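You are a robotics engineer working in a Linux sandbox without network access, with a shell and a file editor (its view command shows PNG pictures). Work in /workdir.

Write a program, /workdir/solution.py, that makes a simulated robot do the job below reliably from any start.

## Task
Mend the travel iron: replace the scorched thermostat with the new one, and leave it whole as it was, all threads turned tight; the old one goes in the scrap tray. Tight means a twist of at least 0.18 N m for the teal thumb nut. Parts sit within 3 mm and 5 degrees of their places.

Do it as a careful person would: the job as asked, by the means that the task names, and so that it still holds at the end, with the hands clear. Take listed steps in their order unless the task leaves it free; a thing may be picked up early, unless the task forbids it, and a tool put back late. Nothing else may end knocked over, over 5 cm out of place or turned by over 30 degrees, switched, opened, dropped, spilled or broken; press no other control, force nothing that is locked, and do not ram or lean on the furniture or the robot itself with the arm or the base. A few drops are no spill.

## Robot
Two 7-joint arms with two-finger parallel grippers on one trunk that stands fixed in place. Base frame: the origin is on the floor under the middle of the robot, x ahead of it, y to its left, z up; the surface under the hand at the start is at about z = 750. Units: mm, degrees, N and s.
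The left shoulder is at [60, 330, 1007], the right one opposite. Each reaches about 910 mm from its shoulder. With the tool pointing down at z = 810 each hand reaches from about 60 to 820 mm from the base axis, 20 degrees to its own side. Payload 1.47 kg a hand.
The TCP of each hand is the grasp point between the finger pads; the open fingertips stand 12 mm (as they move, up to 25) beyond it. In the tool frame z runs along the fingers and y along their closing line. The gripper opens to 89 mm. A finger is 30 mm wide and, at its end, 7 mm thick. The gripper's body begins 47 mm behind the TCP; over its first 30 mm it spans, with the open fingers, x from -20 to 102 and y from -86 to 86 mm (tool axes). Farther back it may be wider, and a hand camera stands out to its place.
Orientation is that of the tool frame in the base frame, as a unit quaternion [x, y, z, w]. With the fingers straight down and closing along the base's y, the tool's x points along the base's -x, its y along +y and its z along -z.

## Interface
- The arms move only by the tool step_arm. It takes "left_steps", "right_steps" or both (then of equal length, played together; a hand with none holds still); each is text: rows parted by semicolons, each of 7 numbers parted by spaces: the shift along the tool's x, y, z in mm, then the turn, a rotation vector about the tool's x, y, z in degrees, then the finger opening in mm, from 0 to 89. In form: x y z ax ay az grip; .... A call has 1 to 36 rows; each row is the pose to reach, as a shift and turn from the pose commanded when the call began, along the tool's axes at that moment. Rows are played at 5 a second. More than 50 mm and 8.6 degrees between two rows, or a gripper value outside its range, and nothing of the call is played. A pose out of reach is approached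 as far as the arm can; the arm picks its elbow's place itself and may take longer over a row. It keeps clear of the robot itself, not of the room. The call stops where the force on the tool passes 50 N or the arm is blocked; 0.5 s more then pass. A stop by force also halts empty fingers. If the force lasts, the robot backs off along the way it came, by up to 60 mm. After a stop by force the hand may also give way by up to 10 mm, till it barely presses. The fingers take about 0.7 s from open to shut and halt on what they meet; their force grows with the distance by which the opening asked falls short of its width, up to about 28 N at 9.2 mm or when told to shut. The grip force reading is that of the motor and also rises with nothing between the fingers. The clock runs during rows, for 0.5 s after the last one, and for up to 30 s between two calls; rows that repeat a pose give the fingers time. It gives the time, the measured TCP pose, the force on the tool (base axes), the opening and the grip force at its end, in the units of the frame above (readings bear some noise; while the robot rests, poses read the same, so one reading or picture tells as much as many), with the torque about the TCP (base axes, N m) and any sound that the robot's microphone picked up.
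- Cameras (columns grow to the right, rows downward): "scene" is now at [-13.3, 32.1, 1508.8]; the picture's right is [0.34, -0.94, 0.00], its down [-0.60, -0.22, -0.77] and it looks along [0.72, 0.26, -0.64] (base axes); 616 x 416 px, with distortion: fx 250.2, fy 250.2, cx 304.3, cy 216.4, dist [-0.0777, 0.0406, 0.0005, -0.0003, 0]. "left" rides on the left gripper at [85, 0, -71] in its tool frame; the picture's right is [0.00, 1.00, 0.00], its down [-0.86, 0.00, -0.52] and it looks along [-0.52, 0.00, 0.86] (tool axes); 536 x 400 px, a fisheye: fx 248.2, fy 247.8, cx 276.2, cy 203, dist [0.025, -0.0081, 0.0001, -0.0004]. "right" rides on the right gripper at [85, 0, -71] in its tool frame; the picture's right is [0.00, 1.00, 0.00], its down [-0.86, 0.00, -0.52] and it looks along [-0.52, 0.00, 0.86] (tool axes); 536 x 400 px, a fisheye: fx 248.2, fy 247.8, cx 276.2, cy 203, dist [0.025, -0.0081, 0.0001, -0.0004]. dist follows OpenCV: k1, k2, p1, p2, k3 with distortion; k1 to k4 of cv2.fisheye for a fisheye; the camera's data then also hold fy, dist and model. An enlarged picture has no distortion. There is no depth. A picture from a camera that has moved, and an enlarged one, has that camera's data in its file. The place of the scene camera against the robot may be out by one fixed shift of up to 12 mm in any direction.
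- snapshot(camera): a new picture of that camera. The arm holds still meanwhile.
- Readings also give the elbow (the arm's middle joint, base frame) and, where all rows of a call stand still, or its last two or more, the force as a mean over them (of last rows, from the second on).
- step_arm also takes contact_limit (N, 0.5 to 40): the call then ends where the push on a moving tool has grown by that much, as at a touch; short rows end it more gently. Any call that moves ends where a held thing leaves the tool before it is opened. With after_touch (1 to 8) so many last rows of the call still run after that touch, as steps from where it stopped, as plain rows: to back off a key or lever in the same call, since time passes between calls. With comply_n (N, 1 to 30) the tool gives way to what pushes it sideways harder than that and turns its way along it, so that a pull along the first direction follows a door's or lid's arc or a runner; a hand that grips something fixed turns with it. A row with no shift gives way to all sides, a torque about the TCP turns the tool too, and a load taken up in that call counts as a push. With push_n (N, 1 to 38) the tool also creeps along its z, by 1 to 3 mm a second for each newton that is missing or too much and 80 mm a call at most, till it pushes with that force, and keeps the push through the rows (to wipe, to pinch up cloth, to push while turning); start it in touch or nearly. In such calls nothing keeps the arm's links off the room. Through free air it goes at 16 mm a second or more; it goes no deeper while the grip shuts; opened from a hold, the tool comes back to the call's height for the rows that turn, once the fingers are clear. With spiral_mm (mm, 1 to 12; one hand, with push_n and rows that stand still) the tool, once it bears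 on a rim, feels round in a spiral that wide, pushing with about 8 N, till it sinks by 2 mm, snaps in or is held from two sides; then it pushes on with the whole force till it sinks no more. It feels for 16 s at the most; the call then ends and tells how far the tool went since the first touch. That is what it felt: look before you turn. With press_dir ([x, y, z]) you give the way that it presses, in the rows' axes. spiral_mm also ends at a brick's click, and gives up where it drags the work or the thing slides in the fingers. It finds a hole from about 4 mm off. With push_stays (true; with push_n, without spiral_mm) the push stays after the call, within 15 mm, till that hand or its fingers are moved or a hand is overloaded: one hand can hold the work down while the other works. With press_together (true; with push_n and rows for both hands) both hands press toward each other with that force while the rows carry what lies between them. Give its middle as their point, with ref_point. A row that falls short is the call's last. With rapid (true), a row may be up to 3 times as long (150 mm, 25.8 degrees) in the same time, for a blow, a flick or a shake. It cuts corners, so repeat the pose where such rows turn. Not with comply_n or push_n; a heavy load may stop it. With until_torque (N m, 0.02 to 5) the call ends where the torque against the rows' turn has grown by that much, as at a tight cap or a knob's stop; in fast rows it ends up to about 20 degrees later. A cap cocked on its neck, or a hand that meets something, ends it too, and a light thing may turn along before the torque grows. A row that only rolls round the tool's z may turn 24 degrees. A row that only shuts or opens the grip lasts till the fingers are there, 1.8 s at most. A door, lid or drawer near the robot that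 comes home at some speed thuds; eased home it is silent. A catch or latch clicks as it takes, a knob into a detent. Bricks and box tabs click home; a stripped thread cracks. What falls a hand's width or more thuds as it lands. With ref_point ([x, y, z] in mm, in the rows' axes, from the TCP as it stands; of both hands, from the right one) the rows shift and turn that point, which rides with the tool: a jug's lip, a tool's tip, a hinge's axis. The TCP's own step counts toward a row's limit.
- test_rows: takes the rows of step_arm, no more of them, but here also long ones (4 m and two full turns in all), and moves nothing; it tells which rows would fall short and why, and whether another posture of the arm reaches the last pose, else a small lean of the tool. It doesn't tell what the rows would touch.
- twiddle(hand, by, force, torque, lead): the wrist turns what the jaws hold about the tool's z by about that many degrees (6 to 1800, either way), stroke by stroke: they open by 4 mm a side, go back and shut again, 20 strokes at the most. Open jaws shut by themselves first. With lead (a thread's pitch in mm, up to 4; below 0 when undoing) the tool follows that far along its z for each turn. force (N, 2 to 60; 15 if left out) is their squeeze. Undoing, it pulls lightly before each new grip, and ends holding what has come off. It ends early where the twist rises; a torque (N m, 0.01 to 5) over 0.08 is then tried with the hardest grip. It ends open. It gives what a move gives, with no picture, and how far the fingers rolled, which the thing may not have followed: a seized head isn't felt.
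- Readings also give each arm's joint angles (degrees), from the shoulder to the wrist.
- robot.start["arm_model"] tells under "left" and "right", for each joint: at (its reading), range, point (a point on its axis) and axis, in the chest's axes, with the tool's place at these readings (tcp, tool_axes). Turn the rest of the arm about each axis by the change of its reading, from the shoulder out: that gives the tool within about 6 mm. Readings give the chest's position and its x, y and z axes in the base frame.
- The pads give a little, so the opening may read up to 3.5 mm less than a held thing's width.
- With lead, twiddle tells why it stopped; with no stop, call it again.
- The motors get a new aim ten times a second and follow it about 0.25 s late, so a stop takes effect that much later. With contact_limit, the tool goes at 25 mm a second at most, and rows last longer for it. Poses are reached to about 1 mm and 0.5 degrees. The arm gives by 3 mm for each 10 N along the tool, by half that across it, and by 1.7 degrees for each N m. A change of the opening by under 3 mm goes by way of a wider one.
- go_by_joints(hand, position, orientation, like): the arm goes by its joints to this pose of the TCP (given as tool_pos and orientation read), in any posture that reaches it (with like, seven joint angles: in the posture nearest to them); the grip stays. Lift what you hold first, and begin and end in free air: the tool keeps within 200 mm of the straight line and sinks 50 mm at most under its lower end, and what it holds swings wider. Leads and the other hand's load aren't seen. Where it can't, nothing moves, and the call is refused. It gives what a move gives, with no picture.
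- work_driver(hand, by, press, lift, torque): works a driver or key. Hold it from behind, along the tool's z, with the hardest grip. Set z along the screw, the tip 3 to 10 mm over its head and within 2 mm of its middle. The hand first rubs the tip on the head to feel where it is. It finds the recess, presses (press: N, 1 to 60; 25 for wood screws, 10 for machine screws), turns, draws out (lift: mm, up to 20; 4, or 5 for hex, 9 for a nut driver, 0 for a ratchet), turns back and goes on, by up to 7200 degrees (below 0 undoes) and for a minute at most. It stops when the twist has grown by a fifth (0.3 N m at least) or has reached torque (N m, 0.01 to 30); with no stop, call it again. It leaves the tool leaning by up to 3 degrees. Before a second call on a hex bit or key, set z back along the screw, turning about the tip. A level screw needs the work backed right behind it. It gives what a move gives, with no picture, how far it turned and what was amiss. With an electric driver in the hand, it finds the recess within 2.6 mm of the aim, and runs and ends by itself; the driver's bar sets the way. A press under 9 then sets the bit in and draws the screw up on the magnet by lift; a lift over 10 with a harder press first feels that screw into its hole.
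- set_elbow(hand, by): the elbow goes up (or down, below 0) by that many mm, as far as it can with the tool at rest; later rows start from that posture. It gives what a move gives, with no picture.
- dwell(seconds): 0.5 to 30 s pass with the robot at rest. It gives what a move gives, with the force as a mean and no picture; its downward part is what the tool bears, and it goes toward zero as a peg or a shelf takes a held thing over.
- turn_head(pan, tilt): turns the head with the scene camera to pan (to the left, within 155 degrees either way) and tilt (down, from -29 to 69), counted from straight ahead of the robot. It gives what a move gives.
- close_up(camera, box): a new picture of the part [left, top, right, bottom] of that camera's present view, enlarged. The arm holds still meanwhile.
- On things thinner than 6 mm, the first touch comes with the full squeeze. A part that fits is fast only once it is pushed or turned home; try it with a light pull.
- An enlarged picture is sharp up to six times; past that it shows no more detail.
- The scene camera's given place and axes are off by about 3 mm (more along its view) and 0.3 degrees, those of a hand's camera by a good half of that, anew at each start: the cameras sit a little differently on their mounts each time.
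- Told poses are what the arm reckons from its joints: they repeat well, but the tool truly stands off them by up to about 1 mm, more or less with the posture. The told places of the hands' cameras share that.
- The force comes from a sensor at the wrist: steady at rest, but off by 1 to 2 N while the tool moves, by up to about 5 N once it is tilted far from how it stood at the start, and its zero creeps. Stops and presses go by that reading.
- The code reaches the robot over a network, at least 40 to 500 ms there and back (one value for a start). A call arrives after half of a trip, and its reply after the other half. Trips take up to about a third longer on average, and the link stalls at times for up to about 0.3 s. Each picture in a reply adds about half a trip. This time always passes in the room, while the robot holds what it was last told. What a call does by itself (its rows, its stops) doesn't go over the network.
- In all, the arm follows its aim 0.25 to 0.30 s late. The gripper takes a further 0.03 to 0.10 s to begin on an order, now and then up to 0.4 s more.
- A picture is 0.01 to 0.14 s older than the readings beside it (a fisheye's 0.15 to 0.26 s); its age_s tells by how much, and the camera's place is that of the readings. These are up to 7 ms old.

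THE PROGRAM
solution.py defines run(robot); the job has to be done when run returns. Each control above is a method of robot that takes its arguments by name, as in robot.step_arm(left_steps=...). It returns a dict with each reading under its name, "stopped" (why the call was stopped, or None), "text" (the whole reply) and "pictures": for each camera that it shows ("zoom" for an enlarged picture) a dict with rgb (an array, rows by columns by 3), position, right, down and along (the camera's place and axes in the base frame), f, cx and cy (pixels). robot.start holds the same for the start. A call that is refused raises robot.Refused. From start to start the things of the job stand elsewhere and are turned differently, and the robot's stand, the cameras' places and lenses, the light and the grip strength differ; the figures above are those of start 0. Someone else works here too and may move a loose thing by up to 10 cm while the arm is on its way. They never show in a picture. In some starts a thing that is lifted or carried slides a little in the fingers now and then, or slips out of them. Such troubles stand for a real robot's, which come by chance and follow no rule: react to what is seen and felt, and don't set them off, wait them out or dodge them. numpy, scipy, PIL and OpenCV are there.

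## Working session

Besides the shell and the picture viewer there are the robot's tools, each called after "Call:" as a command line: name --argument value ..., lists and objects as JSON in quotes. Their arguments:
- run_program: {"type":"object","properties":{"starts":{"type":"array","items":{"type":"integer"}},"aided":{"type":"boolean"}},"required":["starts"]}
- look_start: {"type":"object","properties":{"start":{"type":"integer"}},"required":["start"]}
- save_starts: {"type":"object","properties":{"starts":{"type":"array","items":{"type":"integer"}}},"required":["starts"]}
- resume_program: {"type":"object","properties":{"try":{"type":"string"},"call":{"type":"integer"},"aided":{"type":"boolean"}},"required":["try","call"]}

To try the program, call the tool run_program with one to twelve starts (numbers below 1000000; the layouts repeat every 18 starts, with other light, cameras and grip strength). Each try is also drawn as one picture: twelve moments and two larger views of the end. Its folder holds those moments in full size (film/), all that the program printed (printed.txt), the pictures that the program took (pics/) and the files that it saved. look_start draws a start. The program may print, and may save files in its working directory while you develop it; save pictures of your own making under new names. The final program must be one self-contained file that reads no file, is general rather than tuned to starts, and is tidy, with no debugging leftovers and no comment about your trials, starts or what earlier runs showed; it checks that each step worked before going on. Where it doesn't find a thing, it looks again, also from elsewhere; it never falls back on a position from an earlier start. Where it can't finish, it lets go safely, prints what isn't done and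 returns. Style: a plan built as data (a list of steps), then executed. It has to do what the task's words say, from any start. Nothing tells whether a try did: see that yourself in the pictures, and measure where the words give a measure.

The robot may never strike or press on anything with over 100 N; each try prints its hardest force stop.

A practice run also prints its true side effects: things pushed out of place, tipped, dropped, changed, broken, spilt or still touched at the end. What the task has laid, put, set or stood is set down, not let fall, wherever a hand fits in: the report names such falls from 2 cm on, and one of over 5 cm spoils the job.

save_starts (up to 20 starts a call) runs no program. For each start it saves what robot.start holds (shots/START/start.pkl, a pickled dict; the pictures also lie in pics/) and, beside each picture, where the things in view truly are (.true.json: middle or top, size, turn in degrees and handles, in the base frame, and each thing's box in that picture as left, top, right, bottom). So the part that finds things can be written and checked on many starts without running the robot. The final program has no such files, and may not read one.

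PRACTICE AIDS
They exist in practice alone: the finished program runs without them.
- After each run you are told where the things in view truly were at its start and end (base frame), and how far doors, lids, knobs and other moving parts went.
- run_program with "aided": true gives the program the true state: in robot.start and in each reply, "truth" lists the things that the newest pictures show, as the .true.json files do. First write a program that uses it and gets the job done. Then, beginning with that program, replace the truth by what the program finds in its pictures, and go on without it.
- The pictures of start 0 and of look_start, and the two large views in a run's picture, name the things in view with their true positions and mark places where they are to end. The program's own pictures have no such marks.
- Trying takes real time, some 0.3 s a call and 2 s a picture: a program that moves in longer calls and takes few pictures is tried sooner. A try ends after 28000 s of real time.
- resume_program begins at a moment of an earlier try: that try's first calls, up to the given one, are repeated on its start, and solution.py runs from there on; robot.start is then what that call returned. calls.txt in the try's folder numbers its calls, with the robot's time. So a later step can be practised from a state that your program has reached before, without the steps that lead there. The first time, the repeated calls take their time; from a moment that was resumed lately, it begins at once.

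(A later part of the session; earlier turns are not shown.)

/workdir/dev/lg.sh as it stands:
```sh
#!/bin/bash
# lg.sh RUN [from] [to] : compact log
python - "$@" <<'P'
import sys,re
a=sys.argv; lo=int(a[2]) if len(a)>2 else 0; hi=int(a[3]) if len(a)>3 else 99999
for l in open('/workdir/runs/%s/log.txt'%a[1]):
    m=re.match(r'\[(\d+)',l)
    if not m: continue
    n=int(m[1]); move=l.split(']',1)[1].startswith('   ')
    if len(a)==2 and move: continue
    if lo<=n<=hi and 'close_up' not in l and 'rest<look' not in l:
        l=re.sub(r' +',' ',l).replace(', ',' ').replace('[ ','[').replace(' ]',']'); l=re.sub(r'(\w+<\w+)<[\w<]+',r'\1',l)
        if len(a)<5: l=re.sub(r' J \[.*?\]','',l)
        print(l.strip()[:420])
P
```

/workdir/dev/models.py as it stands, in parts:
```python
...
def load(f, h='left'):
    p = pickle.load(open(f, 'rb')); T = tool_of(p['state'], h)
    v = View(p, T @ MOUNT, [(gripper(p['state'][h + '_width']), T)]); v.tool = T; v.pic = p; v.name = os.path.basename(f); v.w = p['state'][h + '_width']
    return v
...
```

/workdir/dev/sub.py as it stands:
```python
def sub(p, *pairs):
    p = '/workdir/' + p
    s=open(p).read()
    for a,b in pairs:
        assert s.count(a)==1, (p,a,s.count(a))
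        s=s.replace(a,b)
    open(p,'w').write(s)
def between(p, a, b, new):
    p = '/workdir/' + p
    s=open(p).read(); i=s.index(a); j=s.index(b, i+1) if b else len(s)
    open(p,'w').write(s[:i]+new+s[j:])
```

Call:
run_program --starts '[1,2,4,7,8,10,11,12,13,14,15,16]' --aided true

```text
start 1: the program ran to its end; ended at 402 s after 164 calls; force stops 0; side effects: travel iron skirt is still touched; picture: runs/013_start1/film.png
truly, at the start (base frame, mm): new thermostat middle [583.0, 71.0, 770.0], turned 122.0 degrees; teal iron skirt middle [743.0, 202.0, 780.0], turned -90.0 degrees; grey heat wheel middle [743.0, 180.0, 805.0], turned -90.0 degrees; blue water tank middle [743.0, 243.0, 814.0], turned -90.0 degrees; white iron handle middle [743.0, 183.0, 828.0], turned -90.0 degrees; teal thumb nut middle [743.0, 232.0, 867.0], turned -90.0 degrees; scrap tray top [768.0, -19.0, 754.0], turned 123.0 degrees
truly, at the end (base frame, mm): new thermostat middle [583.0, 71.0, 770.0], turned 122.0 degrees; teal iron skirt middle [638.0, -58.0, 897.0], turned -90.0 degrees; grey heat wheel middle [729.0, 440.0, 757.0], turned -89.0 degrees; blue water tank middle [650.0, 540.0, 766.0], turned -89.0 degrees; white iron handle middle [590.0, 340.0, 767.0], turned -90.0 degrees; teal thumb nut middle [650.0, 441.0, 759.0], turned 89.0 degrees; scorched thermostat middle [743.0, 180.0, 790.0], turned -89.0 degrees; scrap tray middle [768.0, -19.0, 762.0], turned 123.0 degrees; iron soleplate middle [743.0, 202.0, 813.0], turned -89.0 degrees
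Trying again: the left arm stopped on its way: out of reach.
Stopped: there is no room to put the skirt down. Not done: take off the skirt; put the scorched thermostat in the scrap tray; measure the empty soleplate; put in the new thermostat; put on the skirt; put on the heat wheel; put on the water tank; put on the handle; screw on the thumb nut; leave the iron where it stood; take the hands away.

start 2: the program ran to its end; ended at 1072 s after 502 calls; force stops 0; side effects: none; picture: runs/013_start2/film.png
truly, at the start (base frame, mm): new thermostat middle [591.0, -13.0, 770.0], turned 118.0 degrees; teal iron skirt middle [693.0, 202.0, 780.0], turned -90.0 degrees; grey heat wheel middle [693.0, 180.0, 805.0], turned -90.0 degrees; blue water tank middle [693.0, 243.0, 814.0], turned -90.0 degrees; white iron handle middle [693.0, 183.0, 828.0], turned -90.0 degrees; teal thumb nut middle [693.0, 232.0, 867.0], turned -90.0 degrees; scrap tray top [714.0, 13.0, 754.0], turned -158.0 degrees
truly, at the end (base frame, mm): new thermostat middle [693.0, 179.0, 790.0], turned 90.0 degrees; teal iron skirt middle [693.0, 202.0, 780.0], turned -90.0 degrees; grey heat wheel middle [693.0, 179.0, 805.0], turned -89.0 degrees; blue water tank middle [693.0, 243.0, 814.0], turned -88.0 degrees; white iron handle middle [693.0, 183.0, 828.0], turned -90.0 degrees; teal thumb nut middle [693.0, 231.0, 867.0], turned 51.0 degrees; scorched thermostat middle [715.0, 13.0, 774.0], turned -68.0 degrees; scrap tray top [714.0, 13.0, 754.0], turned -158.0 degrees
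The iron is mended.

start 4: the program ran to its end; ended at 1095 s after 479 calls; force stops 0; side effects: none; picture: runs/013_start4/film.png
truly, at the start (base frame, mm): new thermostat middle [698.0, -103.0, 770.0], turned -28.0 degrees; teal iron skirt middle [693.0, 152.0, 780.0], turned -90.0 degrees; grey heat wheel middle [693.0, 130.0, 805.0], turned -90.0 degrees; white iron handle middle [693.0, 133.0, 828.0], turned -90.0 degrees; teal thumb nut middle [693.0, 182.0, 867.0], turned -90.0 degrees; scrap tray top [586.0, -123.0, 754.0], turned -120.0 degrees; scrap tray middle [586.0, -123.0, 762.0], turned -120.0 degrees
truly, at the end (base frame, mm): teal iron skirt middle [693.0, 152.0, 780.0], turned -89.0 degrees; grey heat wheel middle [694.0, 129.0, 805.0], turned -87.0 degrees; blue water tank middle [692.0, 192.0, 814.0], turned -89.0 degrees; white iron handle middle [693.0, 132.0, 828.0], turned -88.0 degrees; teal thumb nut middle [692.0, 182.0, 867.0], turned 17.0 degrees; scorched thermostat middle [587.0, -123.0, 774.0], turned -30.0 degrees; scrap tray top [586.0, -123.0, 754.0], turned -120.0 degrees
The iron is mended.

start 7: the program ran to its end; ended at 1030 s after 457 calls; force stops 0; side effects: none; picture: runs/013_start7/film.png
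truly, at the start (base frame, mm): new thermostat middle [618.0, 34.0, 770.0], turned -56.0 degrees; teal iron skirt middle [593.0, 202.0, 780.0], turned -90.0 degrees; grey heat wheel middle [593.0, 180.0, 805.0], turned -90.0 degrees; blue water tank middle [593.0, 243.0, 814.0], turned -90.0 degrees; white iron handle middle [593.0, 183.0, 828.0], turned -90.0 degrees; teal thumb nut middle [593.0, 232.0, 867.0], turned -90.0 degrees; scrap tray top [713.0, -50.0, 754.0], turned -90.0 degrees; iron soleplate middle [593.0, 202.0, 813.0], turned -90.0 degrees
truly, at the end (base frame, mm): new thermostat middle [594.0, 180.0, 790.0], turned -89.0 degrees; teal iron skirt middle [593.0, 203.0, 780.0], turned -89.0 degrees; grey heat wheel middle [594.0, 180.0, 805.0], turned -88.0 degrees; blue water tank middle [592.0, 243.0, 814.0], turned -87.0 degrees; white iron handle middle [593.0, 183.0, 828.0], turned -89.0 degrees; teal thumb nut middle [593.0, 232.0, 867.0], turned 40.0 degrees; scorched thermostat middle [714.0, -51.0, 774.0], turned 0.0 degrees; scrap tray top [713.0, -50.0, 754.0], turned -90.0 degrees
The iron is mended.

start 8: the program ran to its end; ended at 911 s after 477 calls; force stops 0; side effects: none; picture: runs/013_start8/film.png
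truly, at the start (base frame, mm): new thermostat middle [665.0, -35.0, 770.0], turned 41.0 degrees; teal iron skirt middle [693.0, 152.0, 780.0], turned -90.0 degrees; grey heat wheel middle [693.0, 130.0, 805.0], turned -90.0 degrees; blue water tank middle [693.0, 193.0, 814.0], turned -90.0 degrees; white iron handle middle [693.0, 133.0, 828.0], turned -90.0 degrees; teal thumb nut middle [693.0, 182.0, 867.0], turned -90.0 degrees; scrap tray top [813.0, -100.0, 754.0], turned -90.0 degrees
truly, at the end (base frame, mm): new thermostat middle [579.0, -25.0, 770.0], turned 46.0 degrees; teal iron skirt middle [671.0, 540.0, 768.0], turned -90.0 degrees; grey heat wheel middle [551.0, 499.0, 757.0], turned -90.0 degrees; blue water tank middle [631.0, 359.0, 766.0], turned -90.0 degrees; white iron handle middle [530.0, 299.0, 767.0], turned -90.0 degrees; teal thumb nut middle [570.0, 420.0, 759.0], turned 87.0 degrees; scorched thermostat middle [813.0, -100.0, 774.0], turned -90.0 degrees; scrap tray top [813.0, -100.0, 754.0], turned -90.0 degrees; iron soleplate middle [693.0, 154.0, 813.0], turned -89.0 degrees; leaflet middle [893.0, 192.0, 883.0], turned -81.0 degrees; scrap tray middle [813.0, -100.0, 762.0], turned -90.0 degrees
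Trying again: the new thermostat is not where it was.
Trying again: the new thermostat is not where it was.
Trying again: the new thermostat is not where it was.
Trying again: the fingers did not shut on the new thermostat.
Trying again: the new thermostat is not where it was.
Trying again: the new thermostat is not where it was.
Trying again: the new thermostat is not where it was.
Trying again: the new thermostat is not where it was.
Stopped: it went wrong too often. Not done: put in the new thermostat; put on the skirt; put on the heat wheel; put on the water tank; put on the handle; screw on the thumb nut; leave the iron where it stood; take the hands away.

start 10: the program ran to its end; ended at 925 s after 436 calls; force stops 0; side effects: none; picture: runs/013_start10/film.png
truly, at the start (base frame, mm): new thermostat middle [435.0, -146.0, 770.0], turned -148.0 degrees; teal iron skirt middle [543.0, 52.0, 780.0], turned -90.0 degrees; grey heat wheel middle [543.0, 30.0, 805.0], turned -90.0 degrees; blue water tank middle [543.0, 93.0, 814.0], turned -90.0 degrees; white iron handle middle [543.0, 33.0, 828.0], turned -90.0 degrees; teal thumb nut middle [543.0, 82.0, 867.0], turned -90.0 degrees; scrap tray top [484.0, -244.0, 754.0], turned -93.0 degrees; scrap tray middle [484.0, -244.0, 762.0], turned -93.0 degrees; iron soleplate middle [543.0, 52.0, 813.0], turned -90.0 degrees
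truly, at the end (base frame, mm): new thermostat middle [543.0, 29.0, 790.0], turned -90.0 degrees; teal iron skirt middle [544.0, 52.0, 780.0], turned -90.0 degrees; grey heat wheel middle [544.0, 29.0, 805.0], turned -89.0 degrees; blue water tank middle [543.0, 93.0, 814.0], turned -90.0 degrees; white iron handle middle [543.0, 33.0, 828.0], turned -90.0 degrees; teal thumb nut middle [543.0, 81.0, 867.0], turned 29.0 degrees; scorched thermostat middle [485.0, -229.0, 774.0], turned -93.0 degrees; scrap tray top [484.0, -244.0, 754.0], turned -93.0 degrees
The iron is mended.

start 11: the program ran to its end; ended at 913 s after 446 calls; force stops 0; side effects: none; picture: runs/013_start11/film.png
truly, at the start (base frame, mm): new thermostat middle [520.0, 47.0, 770.0], turned -131.0 degrees; teal iron skirt middle [643.0, 202.0, 780.0], turned -90.0 degrees; grey heat wheel middle [643.0, 180.0, 805.0], turned -90.0 degrees; blue water tank middle [643.0, 243.0, 814.0], turned -90.0 degrees; white iron handle middle [643.0, 183.0, 828.0], turned -90.0 degrees; teal thumb nut middle [643.0, 232.0, 867.0], turned -90.0 degrees; scrap tray top [661.0, -16.0, 754.0], turned -9.0 degrees
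truly, at the end (base frame, mm): new thermostat middle [644.0, 179.0, 790.0], turned -89.0 degrees; teal iron skirt middle [643.0, 201.0, 780.0], turned -89.0 degrees; grey heat wheel middle [644.0, 179.0, 805.0], turned -88.0 degrees; blue water tank middle [642.0, 242.0, 814.0], turned -89.0 degrees; white iron handle middle [643.0, 182.0, 828.0], turned -89.0 degrees; teal thumb nut middle [643.0, 232.0, 867.0], turned 33.0 degrees; scorched thermostat middle [662.0, -17.0, 774.0], turned -99.0 degrees; scrap tray top [661.0, -16.0, 754.0], turned -9.0 degrees
The iron is mended.

start 12: the program ran to its end; ended at 878 s after 516 calls; force stops 0; side effects: none; picture: runs/013_start12/film.png
truly, at the start (base frame, mm): new thermostat middle [655.0, -86.0, 770.0], turned 107.0 degrees; teal iron skirt middle [643.0, 102.0, 780.0], turned -90.0 degrees; grey heat wheel middle [643.0, 80.0, 805.0], turned -90.0 degrees; blue water tank middle [643.0, 143.0, 814.0], turned -90.0 degrees; white iron handle middle [643.0, 83.0, 828.0], turned -90.0 degrees; teal thumb nut middle [643.0, 132.0, 867.0], turned -90.0 degrees; scrap tray top [578.0, -189.0, 754.0], turned -129.0 degrees; scrap tray middle [578.0, -189.0, 762.0], turned -129.0 degrees
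truly, at the end (base frame, mm): new thermostat middle [643.0, 81.0, 790.0], turned 90.0 degrees; teal iron skirt middle [643.0, 103.0, 781.0], turned -90.0 degrees; grey heat wheel middle [644.0, 81.0, 805.0], turned -92.0 degrees; blue water tank middle [690.0, 372.0, 764.0], turned -5.0 degrees; white iron handle middle [490.0, 239.0, 767.0], turned -90.0 degrees; teal thumb nut middle [547.0, 334.0, 759.0], turned 100.0 degrees; scorched thermostat middle [578.0, -189.0, 774.0], turned -39.0 degrees; scrap tray top [578.0, -189.0, 754.0], turned -129.0 degrees
Trying again: the fingers met something at the skirt.
Trying again: the left arm stopped on its way: stopped in row 7 (left hand): the held thing left the tool; the commanded pose is now the measured one.
Trying again: the left arm stopped on its way: stopped in row 8 (left hand): the held thing left the tool; the commanded pose is now the measured one.
Stopped: the water tank is not to be found. Not done: put on the water tank; put on the handle; screw on the thumb nut; leave the iron where it stood; take the hands away.

start 13: the program ran to its end; ended at 1385 s after 690 calls; force stops 0; side effects: none; picture: runs/013_start13/film.png
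truly, at the start (base frame, mm): new thermostat middle [518.0, -227.0, 770.0], turned 135.0 degrees; teal iron skirt middle [693.0, 52.0, 780.0], turned -90.0 degrees; grey heat wheel middle [693.0, 30.0, 805.0], turned -90.0 degrees; blue water tank middle [693.0, 93.0, 814.0], turned -90.0 degrees; white iron handle middle [693.0, 33.0, 828.0], turned -90.0 degrees; teal thumb nut middle [693.0, 82.0, 867.0], turned -90.0 degrees; scrap tray top [559.0, -22.0, 754.0], turned 50.0 degrees; scrap tray middle [559.0, -22.0, 762.0], turned 50.0 degrees; iron soleplate middle [693.0, 52.0, 813.0], turned -90.0 degrees
truly, at the end (base frame, mm): new thermostat middle [693.0, 30.0, 790.0], turned -90.0 degrees; teal iron skirt middle [693.0, 52.0, 780.0], turned -90.0 degrees; grey heat wheel middle [694.0, 30.0, 805.0], turned -89.0 degrees; blue water tank middle [693.0, 93.0, 814.0], turned -90.0 degrees; white iron handle middle [693.0, 33.0, 828.0], turned -90.0 degrees; teal thumb nut middle [693.0, 82.0, 867.0], turned 40.0 degrees; scorched thermostat middle [559.0, -22.0, 774.0], turned -40.0 degrees; scrap tray top [559.0, -22.0, 754.0], turned 50.0 degrees
Trying again: the new thermostat is not where it was.
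Trying again: the new thermostat is not where it was.
Trying again: the new thermostat is not where it was.
Trying again: the new thermostat is not where it was.
Trying again: the new thermostat is not where it was.
Trying again: the new thermostat is not where it was.
Trying again: the new thermostat is not where it was.
The iron is mended.

start 14: the program ran to its end; ended at 469 s after 251 calls; force stops 0; side effects: none; picture: runs/013_start14/film.png
truly, at the start (base frame, mm): new thermostat middle [516.0, -154.0, 770.0], turned 113.0 degrees; teal iron skirt middle [543.0, 202.0, 780.0], turned -90.0 degrees; grey heat wheel middle [543.0, 180.0, 805.0], turned -90.0 degrees; blue water tank middle [543.0, 243.0, 814.0], turned -90.0 degrees; white iron handle middle [543.0, 183.0, 828.0], turned -90.0 degrees; teal thumb nut middle [543.0, 232.0, 867.0], turned -90.0 degrees; scrap tray top [663.0, -50.0, 754.0], turned -90.0 degrees; iron soleplate middle [543.0, 202.0, 813.0], turned -90.0 degrees; scrap tray middle [663.0, -50.0, 762.0], turned -90.0 degrees
truly, at the end (base frame, mm): new thermostat middle [516.0, -154.0, 770.0], turned 113.0 degrees; teal iron skirt middle [543.0, 205.0, 780.0], turned -90.0 degrees; grey heat wheel middle [543.0, 182.0, 805.0], turned -90.0 degrees; blue water tank middle [544.0, 246.0, 814.0], turned -90.0 degrees; white iron handle middle [544.0, 185.0, 828.0], turned -90.0 degrees; teal thumb nut middle [448.0, 429.0, 759.0], turned 75.0 degrees; scorched thermostat middle [543.0, 183.0, 790.0], turned -90.0 degrees; scrap tray top [663.0, -50.0, 754.0], turned -90.0 degrees; iron soleplate middle [543.0, 204.0, 813.0], turned -90.0 degrees; scrap tray middle [663.0, -50.0, 762.0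], turned -90.0 degrees; leaflet middle [873.0, 91.0, 883.0], turned -84.0 degrees
Trying again: the thumb nut slipped out of the fingers.
Trying again: the fingers did not shut on the thumb nut.
Trying again: the fingers did not shut on the thumb nut.
Trying again: the fingers did not shut on the thumb nut.
Trying again: the fingers did not shut on the thumb nut.
Trying again: the fingers did not shut on the thumb nut.
Trying again: the fingers did not shut on the thumb nut.
Trying again: the thumb nut is not where it was.
Stopped: it went wrong too often. Not done: unscrew the thumb nut; take off the handle; take off the water tank; take off the heat wheel; take off the skirt; put the scorched thermostat in the scrap tray; measure the empty soleplate; put in the new thermostat; put on the skirt; put on the heat wheel; put on the water tank; put on the handle; screw on the thumb nut; leave the iron where it stood; take the hands away.

start 15: the program ran to its end; ended at 958 s after 441 calls; force stops 0; side effects: none; picture: runs/013_start15/film.png
truly, at the start (base frame, mm): new thermostat middle [543.0, -115.0, 770.0], turned -48.0 degrees; teal iron skirt middle [543.0, 52.0, 780.0], turned -90.0 degrees; grey heat wheel middle [543.0, 30.0, 805.0], turned -90.0 degrees; blue water tank middle [543.0, 93.0, 814.0], turned -90.0 degrees; white iron handle middle [543.0, 33.0, 828.0], turned -90.0 degrees; teal thumb nut middle [543.0, 82.0, 867.0], turned -90.0 degrees; scrap tray top [663.0, -200.0, 754.0], turned -90.0 degrees; iron soleplate middle [543.0, 52.0, 813.0], turned -90.0 degrees
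truly, at the end (base frame, mm): new thermostat middle [544.0, 29.0, 790.0], turned -89.0 degrees; teal iron skirt middle [543.0, 52.0, 780.0], turned -89.0 degrees; grey heat wheel middle [544.0, 29.0, 805.0], turned -89.0 degrees; blue water tank middle [543.0, 92.0, 814.0], turned -89.0 degrees; white iron handle middle [543.0, 33.0, 828.0], turned -89.0 degrees; teal thumb nut middle [543.0, 82.0, 867.0], turned 40.0 degrees; scorched thermostat middle [662.0, -201.0, 774.0], turned -90.0 degrees; scrap tray top [663.0, -200.0, 754.0], turned -90.0 degrees
The iron is mended.

start 16: the program ran to its end; ended at 1091 s after 543 calls; force stops 0; side effects: none; picture: runs/013_start16/film.png
truly, at the start (base frame, mm): new thermostat middle [667.0, -65.0, 770.0], turned 113.0 degrees; teal iron skirt middle [693.0, 102.0, 780.0], turned -90.0 degrees; grey heat wheel middle [693.0, 80.0, 805.0], turned -90.0 degrees; blue water tank middle [693.0, 143.0, 814.0], turned -90.0 degrees; white iron handle middle [693.0, 83.0, 828.0], turned -90.0 degrees; teal thumb nut middle [693.0, 132.0, 867.0], turned -90.0 degrees; scrap tray top [536.0, -33.0, 754.0], turned -16.0 degrees; scrap tray middle [536.0, -33.0, 762.0], turned -16.0 degrees; iron soleplate middle [693.0, 102.0, 813.0], turned -90.0 degrees
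truly, at the end (base frame, mm): new thermostat middle [694.0, 79.0, 790.0], turned 90.0 degrees; teal iron skirt middle [694.0, 101.0, 780.0], turned -90.0 degrees; grey heat wheel middle [695.0, 79.0, 805.0], turned -89.0 degrees; blue water tank middle [694.0, 142.0, 814.0], turned -90.0 degrees; white iron handle middle [693.0, 83.0, 828.0], turned -90.0 degrees; teal thumb nut middle [694.0, 131.0, 867.0], turned 46.0 degrees; scorched thermostat middle [536.0, -34.0, 774.0], turned -106.0 degrees; scrap tray top [536.0, -33.0, 754.0], turned -16.0 degrees
Trying again: the heat wheel slipped out of the fingers.
The iron is mended.
```

```bash
cd /workdir; for s in 12 14 16; do echo == $s; dev/lg.sh 013_start$s | grep -E 'MISHAP' | cut -c1-110 | head -4; done; cat > dev/tr.py <<'E'
import sys,pickle,glob
# tr.py RUN name [from to]: truth of a thing through a run (changes only)
last=None
for f in sorted(glob.glob('/workdir/runs/%s/v*.pkl'%sys.argv[1])):
    n=int(f[-8:-4])
    if len(sys.argv)>3 and not int(sys.argv[3])<=n<=int(sys.argv[4]): continue
    d=pickle.load(open(f,'rb'))
    for k,t in d['truth'].items():
        if sys.argv[2] in k:
            x=(t['centre'],t['yaw'],t['tilt'])
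            if x!=last: print(n,d['who'][:40],*x)
            last=x
E
python dev/tr.py 013_start14 nut | head -12; python dev/tr.py 013_start16 wheel | tail -12;  python dev/tr.py 013_start12 tank | tail -12; python dev/tr.py 013_start12 skirt | tail -14
```

```text
== 12
[280 562] MISHAP ('the fingers met something at the skirt',)
[352 668] MISHAP ('the left arm stopped on its way: stopped in row 7 (left hand): the held thing left the tool
[420 755] MISHAP ('the left arm stopped on its way: stopped in row 8 (left hand): the held thing left the tool
== 14
[60 244] MISHAP ('the thumb nut slipped out of the fingers',)
[88 280] MISHAP ('the fingers did not shut on the thumb nut',)
[115 311] MISHAP ('the fingers did not shut on the thumb nut',)
[142 341] MISHAP ('the fingers did not shut on the thumb nut',)
== 16
[141 365] MISHAP ('the heat wheel slipped out of the fingers',)
5 scene_view<overview<find_iron<survey [543.0, 232.0, 867.0] -90.0 0
54 look<check_hold<pick<bring [542.0, 232.0, 892.0] -42.0 1
60 look<check_hold<hover<set_down [448.0, 429.0, 759.0] 75.0 0
5 scene_view<overview<find_iron<survey [693.0, 80.0, 805.0] -90.0 0
52 look<check_hold<pick<bring [693.0, 80.0, 805.0] -89.0 0
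136 look<check_hold<pick<bring [694.0, 81.0, 845.0] -90.0 0
141 look<check_hold<hover<set_down [551.0, 217.0, 757.0] -90.0 0
181 look<check_hold<pick<bring [550.0, 217.0, 817.0] -91.0 0
184 look<check_hold<hover<set_down [550.0, 219.0, 817.0] -89.0 0
191 look<measure<set_down<bring [551.0, 219.0, 757.0] -89.0 0
371 look<check_hold<pick<bring [551.0, 219.0, 817.0] -89.0 0
376 look<check_hold<hover<insert [693.0, 78.0, 845.0] -90.0 0
386 look<measure_iron<inspect<insert [694.0, 78.0, 805.0] -90.0 0
517 look<measure_iron<inspect<insert [695.0, 82.0, 805.0] -89.0 0
540 look<measure_iron<inspect<straighten [695.0, 79.0, 805.0] -89.0 0
5 scene_view<overview<find_iron<survey [643.0, 143.0, 814.0] -90.0 0
54 look<check_hold<pick<bring [643.0, 144.0, 814.0] -90.0 0
79 look<check_hold<pick<bring [643.0, 145.0, 814.0] -90.0 0
107 look<check_hold<pick<bring [642.0, 145.0, 897.0] -90.0 0
112 look<check_hold<hover<set_down [550.0, 439.0, 826.0] -90.0 0
119 look<measure<set_down<bring [550.0, 439.0, 766.0] -90.0 0
418 look<check_hold<pick<bring [550.0, 439.0, 826.0] -90.0 0
427 look<seek_in_iron<recover<perform [690.0, 372.0, 764.0] -5.0 90
5 scene_view<overview<find_iron<survey [643.0, 102.0, 780.0] -90.0 0
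54 look<check_hold<pick<bring [643.0, 103.0, 780.0] -90.0 0
107 look<check_hold<pick<bring [642.0, 103.0, 781.0] -90.0 0
160 look<check_hold<pick<bring [642.0, 104.0, 896.0] -90.0 0
166 look<check_hold<hover<set_down [550.0, 619.0, 828.0] -90.0 0
173 look<measure<set_down<bring [550.0, 619.0, 768.0] -90.0 0
289 look<seek_in_iron<recover<perform [563.0, 691.0, 768.0] -90.0 0
317 look<check_hold<pick<bring [562.0, 692.0, 827.0] -90.0 0
323 look<check_hold<hover<insert [643.0, 97.0, 895.0] -91.0 2
328 look<check_hold<lower<ease_in [643.0, 103.0, 845.0] -90.0 2
336 look<measure_iron<inspect<insert [643.0, 103.0, 781.0] -90.0 0
```

```bash
cd /workdir && f() { dev/lg.sh $1 $2 $3 | sed -E 's/ M \[[^]]*\]//; s/moved \[[^]]*\]//' | cut -c1-${4:-210}; echo; }; f 013_start14 54 60; f 013_start16 136 141; f 013_start12 275 280; f 013_start12 350 353;  f 013_start12 418 421; python dev/tr.py 013_start12 wheel 340 400
```

```text
[54 232] FIT track<check_hold nut q 1.00 mid [542.46 231.68 891.85] yaw -39.4 tilt 1.5  ERR [0.46 -0.32 -0.15] yaw -42.0 tilt 1
[54 232] FIT check_hold<pick nut q 1.00 mid [541.29 232.76 893.47] yaw -39.4 tilt 1.0  ERR [-0.71 0.76 1.47] yaw -42.0 tilt 1
[55 234] go<travel l [543.2 231.7 923.4] yaw -39.4 lean 0.9 F [0.2 -0.1 0.0] w 26.9 g 28.1
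[56 239] go<travel l [486.4 357.3 923.8] yaw -179.1 lean 1.3 F [0.0 -0.2 0.1] w 26.9 g 28.2
[57 242] go<travel l [450.6 439.9 923.9] yaw 89.8 lean 2.0 F [0.1 -0.3 0.3] w 26.9 g 27.5
[58 243] go<travel l [449.5 439.2 839.7] yaw 90.0 lean 2.0 F [0.2 0.0 0.1] w 0.0 g 19.5
[60 244] MISHAP ('the thumb nut slipped out of the fingers',)

[136 358] FIT track<check_hold wheel q 0.98 mid [693.01 80.89 844.34] yaw 90.0 tilt 0.2  ERR [-0.99 -0.11 -0.66] yaw -90.0 tilt 0
[136 358] FIT check_hold<pick wheel q 0.98 mid [693.01 80.95 844.28] yaw 90.0 tilt 0.0  ERR [-0.99 -0.05 -0.72] yaw -90.0 tilt 0
[137 360] go<travel l [693.2 81.1 919.9] yaw 89.7 lean 0.4 F [-0.2 -0.6 -0.2] w 32.9 g 27.8
[138 363] go<travel l [551.1 220.9 919.7] yaw 89.8 lean 0.5 F [0.2 -0.6 -0.4] w 32.9 g 28.2
[139 364] go<travel l [550.8 220.2 835.8] yaw 89.8 lean 0.4 F [-0.2 -0.4 -0.1] w 4.0 g 3.1 ['heard: thud']
[141 365] MISHAP ('the heat wheel slipped out of the fingers',)

[275 554] rest<settle l [549.5 605.7 853.6] yaw 90.4 lean 0.2 F [0.4 0.4 0.2] w 68.0 g 0.0
[276 555] go<settle l [550.6 606.9 853.6] yaw 90.5 lean 0.2 F [0.3 0.1 0.2] w 68.0 g 0.1
[277 556] rest<settle l [550.5 606.8 853.6] yaw 90.5 lean 0.2 F [0.5 0.3 -0.2] w 68.0 g 0.1
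[278 557] go<settle l [550.6 606.9 854.7] yaw 90.5 lean 0.2 F [0.4 0.3 -0.1] w 68.0 g 0.0
[279 558] rest<settle l [550.5 606.9 854.5] yaw 90.5 lean 0.2 F [0.0 0.3 -0.1] w 68.0 g 0.0
[280 562] feel<grasp l [550.6 606.6 803.3] yaw 90.4 lean 0.3 F [-0.2 0.1 1.5] w 68.0 g 0.1 {'contact_limit': 6} STOP
[280 562] MISHAP ('the fingers met something at the skirt',)

[350 663] FIT track<check_hold wheel q 1.00 mid [629.73 340.78 815.59] yaw 90.0 tilt 0.2  ERR [-0.27 0.78 -1.41] yaw -90.0 tilt 0
[350 663] FIT check_hold<pick wheel q 1.00 mid [629.73 340.79 815.57] yaw 90.0 tilt 0.0  ERR [-0.27 0.79 -1.43] yaw -90.0 tilt 0
[351 666] go<travel l [628.8 340.2 918.9] yaw 90.2 lean 0.4 F [0.7 0.6 -0.7] w 32.8 g 27.9
[352 668] go<travel l [635.6 218.2 918.5] yaw 90.0 lean 0.4 F [0.0 -0.4 -0.9] w 0.0 g 22.5 STOP ['heard: thud' 'stopped in row 7 (left hand): the held thing left the tool; the commanded pose is now the measured
[352 668] MISHAP ('the left arm stopped on its way: stopped in row 7 (left hand): the held thing left the tool; the commanded pose is now the measured one',)
[353 668] grip<let_go l [635.4 219.3 918.9] yaw 90.2 lean 0.4 F [0.5 0.4 -0.2] w 14.0 g 0.0

[418 751] FIT track<check_hold tank q 1.00 mid [550.23 439.8 826.35] yaw 89.7 tilt 0.5  ERR [0.23 0.8 0.35] yaw -90.0 tilt 0
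[418 751] FIT check_hold<pick tank q 0.99 mid [550.2 440.03 826.01] yaw 89.8 tilt 0.0  ERR [0.2 1.03 0.01] yaw -90.0 tilt 0
[419 753] go<travel l [549.3 416.1 924.7] yaw 90.6 lean 0.1 F [0.1 0.5 -0.7] w 43.2 g 28.3
[420 755] go<travel l [594.2 274.0 924.8] yaw 90.4 lean 0.2 F [-0.1 -0.8 0.2] w 0.0 g 22.9 STOP ['stopped in row 8 (left hand): the held thing left the tool; the commanded pose is now the measured one']
[420 755] MISHAP ('the left arm stopped on its way: stopped in row 8 (left hand): the held thing left the tool; the commanded pose is now the measured one',)
[421 756] grip<let_go l [594.2 276.7 924.7] yaw 90.6 lean 0.3 F [0.1 0.1 -0.2] w 14.0 g 0.0

343 look<measure<grasp<pick [630.0, 339.0, 757.0] -90.0 0
350 look<check_hold<pick<bring [630.0, 340.0, 817.0] -90.0 0
360 look<seek_in_iron<recover<perform [631.0, 315.0, 757.0] -90.0 0
387 look<check_hold<pick<bring [631.0, 315.0, 817.0] -90.0 0
392 look<check_hold<hover<insert [643.0, 81.0, 845.0] -92.0 0
```

```bash
cd /workdir && cat > dev/f.sh <<'E'
#!/bin/bash
# f.sh RUN from to [grep] [width]
/workdir/dev/lg.sh $1 $2 $3 | grep -E "${4:-.}" | sed -E 's/ M \[[^]]*\]//; s/moved \[[^]]*\]//; s/track<//' | cut -c1-${5:-190}; echo
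E
chmod +x dev/f.sh; dev/f.sh 013_start12 268 274 FIT; dev/f.sh 013_start8 270 340 'FIT.*thermo|ROUTE|MISH'; dev/f.sh 013_start13 240 300 'FIT.*thermo|ROUTE|MISH';  dev/f.sh 013_start1 0 170 'CHART|ROUTE'; dev/f.sh 013_start1 156 170
```

```text
[268 546] FIT refresh thermostat q 1.00 mid [642.95 82.99 788.55] yaw 90.4 tilt 0.0  ERR [-0.05 0.99 -1.45] yaw 90.0 tilt 0
[273 552] FIT refresh skirt q 0.86 mid [549.9 620.2 766.6] yaw 90.2 tilt 0.0  ERR [-0.1 1.2 -1.4] yaw -90.0 tilt 0

[277 627] FIT refresh thermostat q 0.96 mid [811.77 -100.28 772.8] yaw 90.1 tilt 0.0  ERR [-1.23 -0.28 -1.2] yaw -90.0 tilt 0
[283 640] ROUTE new thermostat left grip [0. 0. 33. 0. 0. 0.] to [693.13 133.91 769.25 0. -0. 90.56] True cpu 0.0
[289 648] FIT refresh thermostat q 0.31 mid [692.7 134.72 788.8] yaw 90.2 tilt 0.0  ERR [113.7 159.72 18.8] yaw 46.0 tilt 0
[289 648] FIT refresh thermostat q 0.55 mid [696.76 126.24 788.8] yaw 91.2 tilt 0.0  ERR [117.76 151.24 18.8] yaw 46.0 tilt 0
[289 648] FIT refresh thermostat q 0.41 mid [695.22 126.39 788.8] yaw 96.9 tilt 0.0  ERR [116.22 151.39 18.8] yaw 46.0 tilt 0
[289 648] FIT refresh thermostat q 0.39 mid [694.97 126.7 788.8] yaw 99.2 tilt 0.0  ERR [115.97 151.7 18.8] yaw 46.0 tilt 0
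[289 648] FIT refresh thermostat q 0.54 mid [696.76 126.24 788.8] yaw 91.2 tilt 0.0  ERR [117.76 151.24 18.8] yaw 46.0 tilt 0
[289 648] MISHAP ('the new thermostat is not where it was',)
[297 660] FIT refresh thermostat q 0.50 mid [692.56 132.39 788.8] yaw 90.6 tilt 0.0  ERR [113.56 157.39 18.8] yaw 46.0 tilt 0
[297 660] FIT refresh thermostat q 0.56 mid [696.49 132.45 788.8] yaw 90.3 tilt 0.0  ERR [117.49 157.45 18.8] yaw 46.0 tilt 0
[297 660] FIT refresh thermostat q 0.56 mid [696.5 132.45 788.8] yaw 90.3 tilt 0.0  ERR [117.5 157.45 18.8] yaw 46.0 tilt 0
[297 660] FIT refresh thermostat q 0.56 mid [696.49 132.45 788.8] yaw 90.3 tilt 0.0  ERR [117.49 157.45 18.8] yaw 46.0 tilt 0
[297 660] FIT refresh thermostat q 0.57 mid [696.49 132.45 788.8] yaw 90.4 tilt 0.0  ERR [117.49 157.45 18.8] yaw 46.0 tilt 0
[307 667] FIT refresh thermostat q 0.96 mid [811.73 -100.16 772.8] yaw 90.0 tilt 0.0  ERR [-1.27 -0.16 -1.2] yaw -90.0 tilt 0
[313 682] ROUTE new thermostat left grip [0. 0. 33. 0. 0. 0.] to [693.18 133.94 769.25 0. -0. 90.58] True cpu 0.0
[319 689] FIT refresh thermostat q 0.28 mid [693.53 134.97 788.8] yaw 86.8 tilt 0.0  ERR [114.53 159.97 18.8] yaw 46.0 tilt 0
[319 689] FIT refresh thermostat q 0.47 mid [696.48 126.71 788.8] yaw 92.4 tilt 0.0  ERR [117.48 151.71 18.8] yaw 46.0 tilt 0
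[319 689] FIT refresh thermostat q 0.42 mid [695.3 126.92 788.8] yaw 97.0 tilt 0.0  ERR [116.3 151.92 18.8] yaw 46.0 tilt 0
[319 689] FIT refresh thermostat q 0.52 mid [694.09 126.65 788.8] yaw 90.5 tilt 0.0  ERR [115.09 151.65 18.8] yaw 46.0 tilt 0
[319 689] FIT refresh thermostat q 0.48 mid [692.71 126.64 788.8] yaw 90.4 tilt 0.0  ERR [113.71 151.64 18.8] yaw 46.0 tilt 0
[319 689] MISHAP ('the new thermostat is not where it was',)
[327 701] FIT refresh thermostat q 0.51 mid [692.45 132.21 788.8] yaw 90.3 tilt 0.0  ERR [113.45 157.21 18.8] yaw 46.0 tilt 0
[327 701] FIT refresh thermostat q 0.56 mid [696.39 132.26 788.8] yaw 90.6 tilt 0.0  ERR [117.39 157.26 18.8] yaw 46.0 tilt 0
[327 701] FIT refresh thermostat q 0.56 mid [696.39 132.26 788.8] yaw 90.6 tilt 0.0  ERR [117.39 157.26 18.8] yaw 46.0 tilt 0
[327 701] FIT refresh thermostat q 0.57 mid [696.39 132.26 788.8] yaw 90.6 tilt 0.0  ERR [117.39 157.26 18.8] yaw 46.0 tilt 0
[327 701] FIT refresh thermostat q 0.56 mid [696.39 132.26 788.8] yaw 90.6 tilt 0.0  ERR [117.39 157.26 18.8] yaw 46.0 tilt 0
[337 708] FIT refresh thermostat q 0.96 mid [811.74 -100.16 772.8] yaw 90.0 tilt 0.0  ERR [-1.26 -0.16 -1.2] yaw -90.0 tilt 0

[244 551] FIT refresh thermostat q 0.97 mid [559.67 -22. 773.6] yaw 140.0 tilt 0.0  ERR [0.67 -0. -0.4] yaw -40.0 tilt 0
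[249 564] ROUTE new thermostat left grip [0. 0. 33. 0. 0. 0.] to [693.8 30.77 770.05 -0. -0. 91.25] True cpu 0.0
[255 570] FIT refresh thermostat q 0.32 mid [693.2 29.66 789.6] yaw 91.2 tilt 0.0  ERR [156.2 313.66 19.6] yaw 137.0 tilt 0
[255 570] FIT refresh thermostat q 0.44 mid [693.31 23.59 789.6] yaw 91.1 tilt 0.0  ERR [156.31 307.59 19.6] yaw 137.0 tilt 0
[255 570] FIT refresh thermostat q 0.44 mid [693.32 23.59 789.6] yaw 91.1 tilt 0.0  ERR [156.32 307.59 19.6] yaw 137.0 tilt 0
[255 570] FIT refresh thermostat q 0.44 mid [693.31 23.59 789.6] yaw 91.1 tilt 0.0  ERR [156.31 307.59 19.6] yaw 137.0 tilt 0
[255 570] FIT refresh thermostat q 0.44 mid [693.32 23.59 789.6] yaw 91.1 tilt 0.0  ERR [156.32 307.59 19.6] yaw 137.0 tilt 0
[255 570] MISHAP ('the new thermostat is not where it was',)
[263 582] FIT refresh thermostat q 0.39 mid [694.34 29.42 789.6] yaw 90.8 tilt 0.0  ERR [157.34 313.42 19.6] yaw 137.0 tilt 0
[263 582] FIT refresh thermostat q 0.55 mid [696.9 29.45 789.6] yaw 91.2 tilt 0.0  ERR [159.9 313.45 19.6] yaw 137.0 tilt 0
[263 582] FIT refresh thermostat q 0.55 mid [696.9 29.45 789.6] yaw 91.2 tilt 0.0  ERR [159.9 313.45 19.6] yaw 137.0 tilt 0
[263 582] FIT refresh thermostat q 0.55 mid [696.9 29.45 789.6] yaw 91.2 tilt 0.0  ERR [159.9 313.45 19.6] yaw 137.0 tilt 0
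[263 582] FIT refresh thermostat q 0.55 mid [696.9 29.45 789.6] yaw 91.2 tilt 0.0  ERR [159.9 313.45 19.6] yaw 137.0 tilt 0
[273 589] FIT refresh thermostat q 0.97 mid [559.5 -22.09 773.6] yaw 139.9 tilt 0.0  ERR [0.5 -0.09 -0.4] yaw -40.0 tilt 0
[278 600] ROUTE new thermostat left grip [0. 0. 33. 0. 0. 0.] to [694.08 30.59 770.05 -0. -0. 91.24] True cpu 0.0
[284 607] FIT refresh thermostat q 0.38 mid [693.33 27.66 789.6] yaw 91.1 tilt 0.0  ERR [156.33 311.66 19.6] yaw 137.0 tilt 0
[284 607] FIT refresh thermostat q 0.50 mid [697.46 20.62 789.6] yaw 90.7 tilt 0.0  ERR [160.46 304.62 19.6] yaw 137.0 tilt 0
[284 607] FIT refresh thermostat q 0.50 mid [697.38 20.64 789.6] yaw 91.2 tilt 0.0  ERR [160.38 304.64 19.6] yaw 137.0 tilt 0
[284 607] FIT refresh thermostat q 0.45 mid [693.46 20.56 789.6] yaw 91.1 tilt 0.0  ERR [156.46 304.56 19.6] yaw 137.0 tilt 0
[284 607] FIT refresh thermostat q 0.34 mid [692.25 20.48 789.6] yaw 85.5 tilt 0.0  ERR [155.25 304.48 19.6] yaw 137.0 tilt 0
[284 607] MISHAP ('the new thermostat is not where it was',)
[292 618] FIT refresh thermostat q 0.37 mid [694.65 29.37 789.6] yaw 91.0 tilt 0.0  ERR [157.65 313.37 19.6] yaw 137.0 tilt 0
[292 618] FIT refresh thermostat q 0.55 mid [697.18 29.41 789.6] yaw 91.1 tilt 0.0  ERR [160.18 313.41 19.6] yaw 137.0 tilt 0
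[292 618] FIT refresh thermostat q 0.55 mid [697.18 29.41 789.6] yaw 91.2 tilt 0.0  ERR [160.18 313.41 19.6] yaw 137.0 tilt 0
[292 618] FIT refresh thermostat q 0.55 mid [697.18 29.41 789.6] yaw 91.1 tilt 0.0  ERR [160.18 313.41 19.6] yaw 137.0 tilt 0
[292 618] FIT refresh thermostat q 0.55 mid [697.18 29.41 789.6] yaw 91.1 tilt 0.0  ERR [160.18 313.41 19.6] yaw 137.0 tilt 0

[5 7] CHART [[[850.0 80.0] [850.0 520.0] [1095.0 520.0] [1095.0 80.0]]]
[6 7] CHART [[[900.0 80.0] [900.0 525.0] [1095.0 525.0] [1095.0 80.0]]]
[36 42] CHART [[[890.0 75.0] [890.0 520.0] [1095.0 520.0] [1095.0 75.0]]]
[36 42] ROUTE thumb nut left grip [0. 0. 27. 0. 0. 0.] to [650. 440. 749.66 0. 0. 89.92] True cpu 0.2
[69 262] ROUTE handle left grip [-52. 0. 64. 0. 0. 0.] to [590.05 378.23 724.35 -13.33 13.35 89.2] True cpu 0.0
[97 300] ROUTE water tank left grip [-12. 0. 32. 0. 0. 0.] to [649.98 528.65 749.66 0. 0. 89.92] True cpu 0.0
[123 339] ROUTE heat wheel left grip [0. 0. 27. 0. 0. 0.] to [730. 440. 749.66 0. 0. 89.92] True cpu 0.1
[148 373] ROUTE skirt left grip [-14. 0. 45. 0. 0. 0.] to [630. -79.7 749.66 0. 0. 89.92] True cpu 0.0

[156 383] rest<settle l [743.0 188.3 867.3] yaw 91.1 lean 0.1 F [0.3 0.2 0.3] w 68.0 g 0.1
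[157 387] feel<grasp l [743.2 188.6 807.1] yaw 91.1 lean 0.2 F [0.1 0.2 0.3] w 68.0 g 0.0 {'contact_limit': 6}
[158 388] grip<grasp l [742.8 187.8 807.4] yaw 91.1 lean 0.1 F [0.7 0.2 0.3] w 54.4 g 27.6
[159 393] feel<pick l [742.9 187.9 885.1] yaw 91.1 lean 0.0 F [0.5 0.1 -0.2] w 54.4 g 27.4 {'contact_limit': 15}
[160 396] feel<pick l [743.4 188.6 923.3] yaw 91.1 lean 0.2 F [0.5 0.2 -0.3] w 54.4 g 27.8 {'contact_limit': 15}
[162 396] FIT check_hold skirt q 0.87 mid [743.24 202.06 896.1] yaw 91.0 tilt 0.2  ERR [0.24 -0.94 0.1] yaw -89.0 tilt 0
[162 396] FIT check_hold<pick skirt q 0.87 mid [743.23 201.99 896.14] yaw 90.9 tilt 0.1  ERR [0.23 -1.01 0.14] yaw -89.0 tilt 0
[163 401] go<travel l [637.4 -71.6 923.2] yaw 90.5 lean 0.0 F [0.6 0.1 -0.1] w 54.4 g 28.1
[163 401] MISHAP ('the left arm stopped on its way: out of reach',)
[164 402] feel<back_off l [637.6 -71.6 924.6] yaw 90.5 lean 0.2 F [0.2 -0.1 -0.7] w 54.4 g 27.7 {'contact_limit': 15}
```

```bash
cd /workdir
python - <<'P'
import pickle,numpy as np,cv2
for s in (1,2,10,13,14,12):
    d=pickle.load(open(f'/workdir/runs/013_start{s}/state02.pkl','rb'))
    top=d['plain']['top']; i,j=np.nonzero(top)
    print(s, 'x',250+5*i.min(),250+5*i.max(),'y',-500+5*j.min(),-500+5*j.max(), d['poses']['soleplate'][:2,3].round(), [c[:4,:2].round().tolist() for c in d['clutter']])
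st=pickle.load(open('shots/0/start.pkl','rb'))
m=st['arm_model']['left']; print([j['range'] for j in m['joints']] if 'joints' in m else m)
P
```

```text
1 x 495 1090 y -495 790 [743. 201.] [[[890.0, 75.0], [890.0, 520.0], [1095.0, 520.0], [1095.0, 75.0]]]
2 x 450 1090 y -495 790 [693. 201.] [[[835.0, 100.0], [835.0, 555.0], [1095.0, 555.0], [1095.0, 100.0]]]
10 x 305 1050 y -495 750 [543.  52.] [[[655.0, -285.0], [655.0, 235.0], [1055.0, 235.0], [1055.0, -285.0]]]
13 x 450 1090 y -495 755 [694.  52.] [[[895.0, -265.0], [895.0, 160.0], [1095.0, 160.0], [1095.0, -265.0]]]
14 x 300 1050 y -495 790 [543. 202.] [[[780.0, -135.0], [780.0, 335.0], [1055.0, 335.0], [1055.0, -135.0]]]
12 x 400 1090 y -495 790 [643. 103.] [[[780.0, -135.0], [780.0, 355.0], [1095.0, 355.0], [1095.0, -135.0]]]
{'at': [83.01, -43.23, -45.51, 120.66, -29.17, 92.3, -134.76], 'range': [[-175.0, 175.0], [-116.0, 118.0], [-175.0, 175.0], [-3.0, 181.0], [-175.0, 175.0], [-95.0, 178.0], [-175.0, 175.0]], 'point': [[60.0, 330.0, 0.0], [60.0, 330.0, 0.0], [35.6, 529.2, 213.5], [76.0, 507.1, 238.7], [342.4, 293.4, 320.4], [342.4, 293.4, 320.4], [395.9, 239.3, 223.5]], 'axis': [[0.0, 0.0, -1.0], [0.9926, 0.1217, 0.0], [0.0834, -0.6798, -0.7286], [0.6324, 0.6012, -0.4886], [-0.705, 0.708, -0.0413], [0.7087, 0.7055, -0.0017], [0.0004, 0.0021, 1.0]], 'slides': [False, False, False, False, False, False, False], 'tcp': [395.9, 239.0, 73.7], 'tool_axes': [[-1.0, -0.002, 0.0004], [-0.002, 1.0, -0.0021], [-0.0004, -0.0021, -1.0]]}
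```

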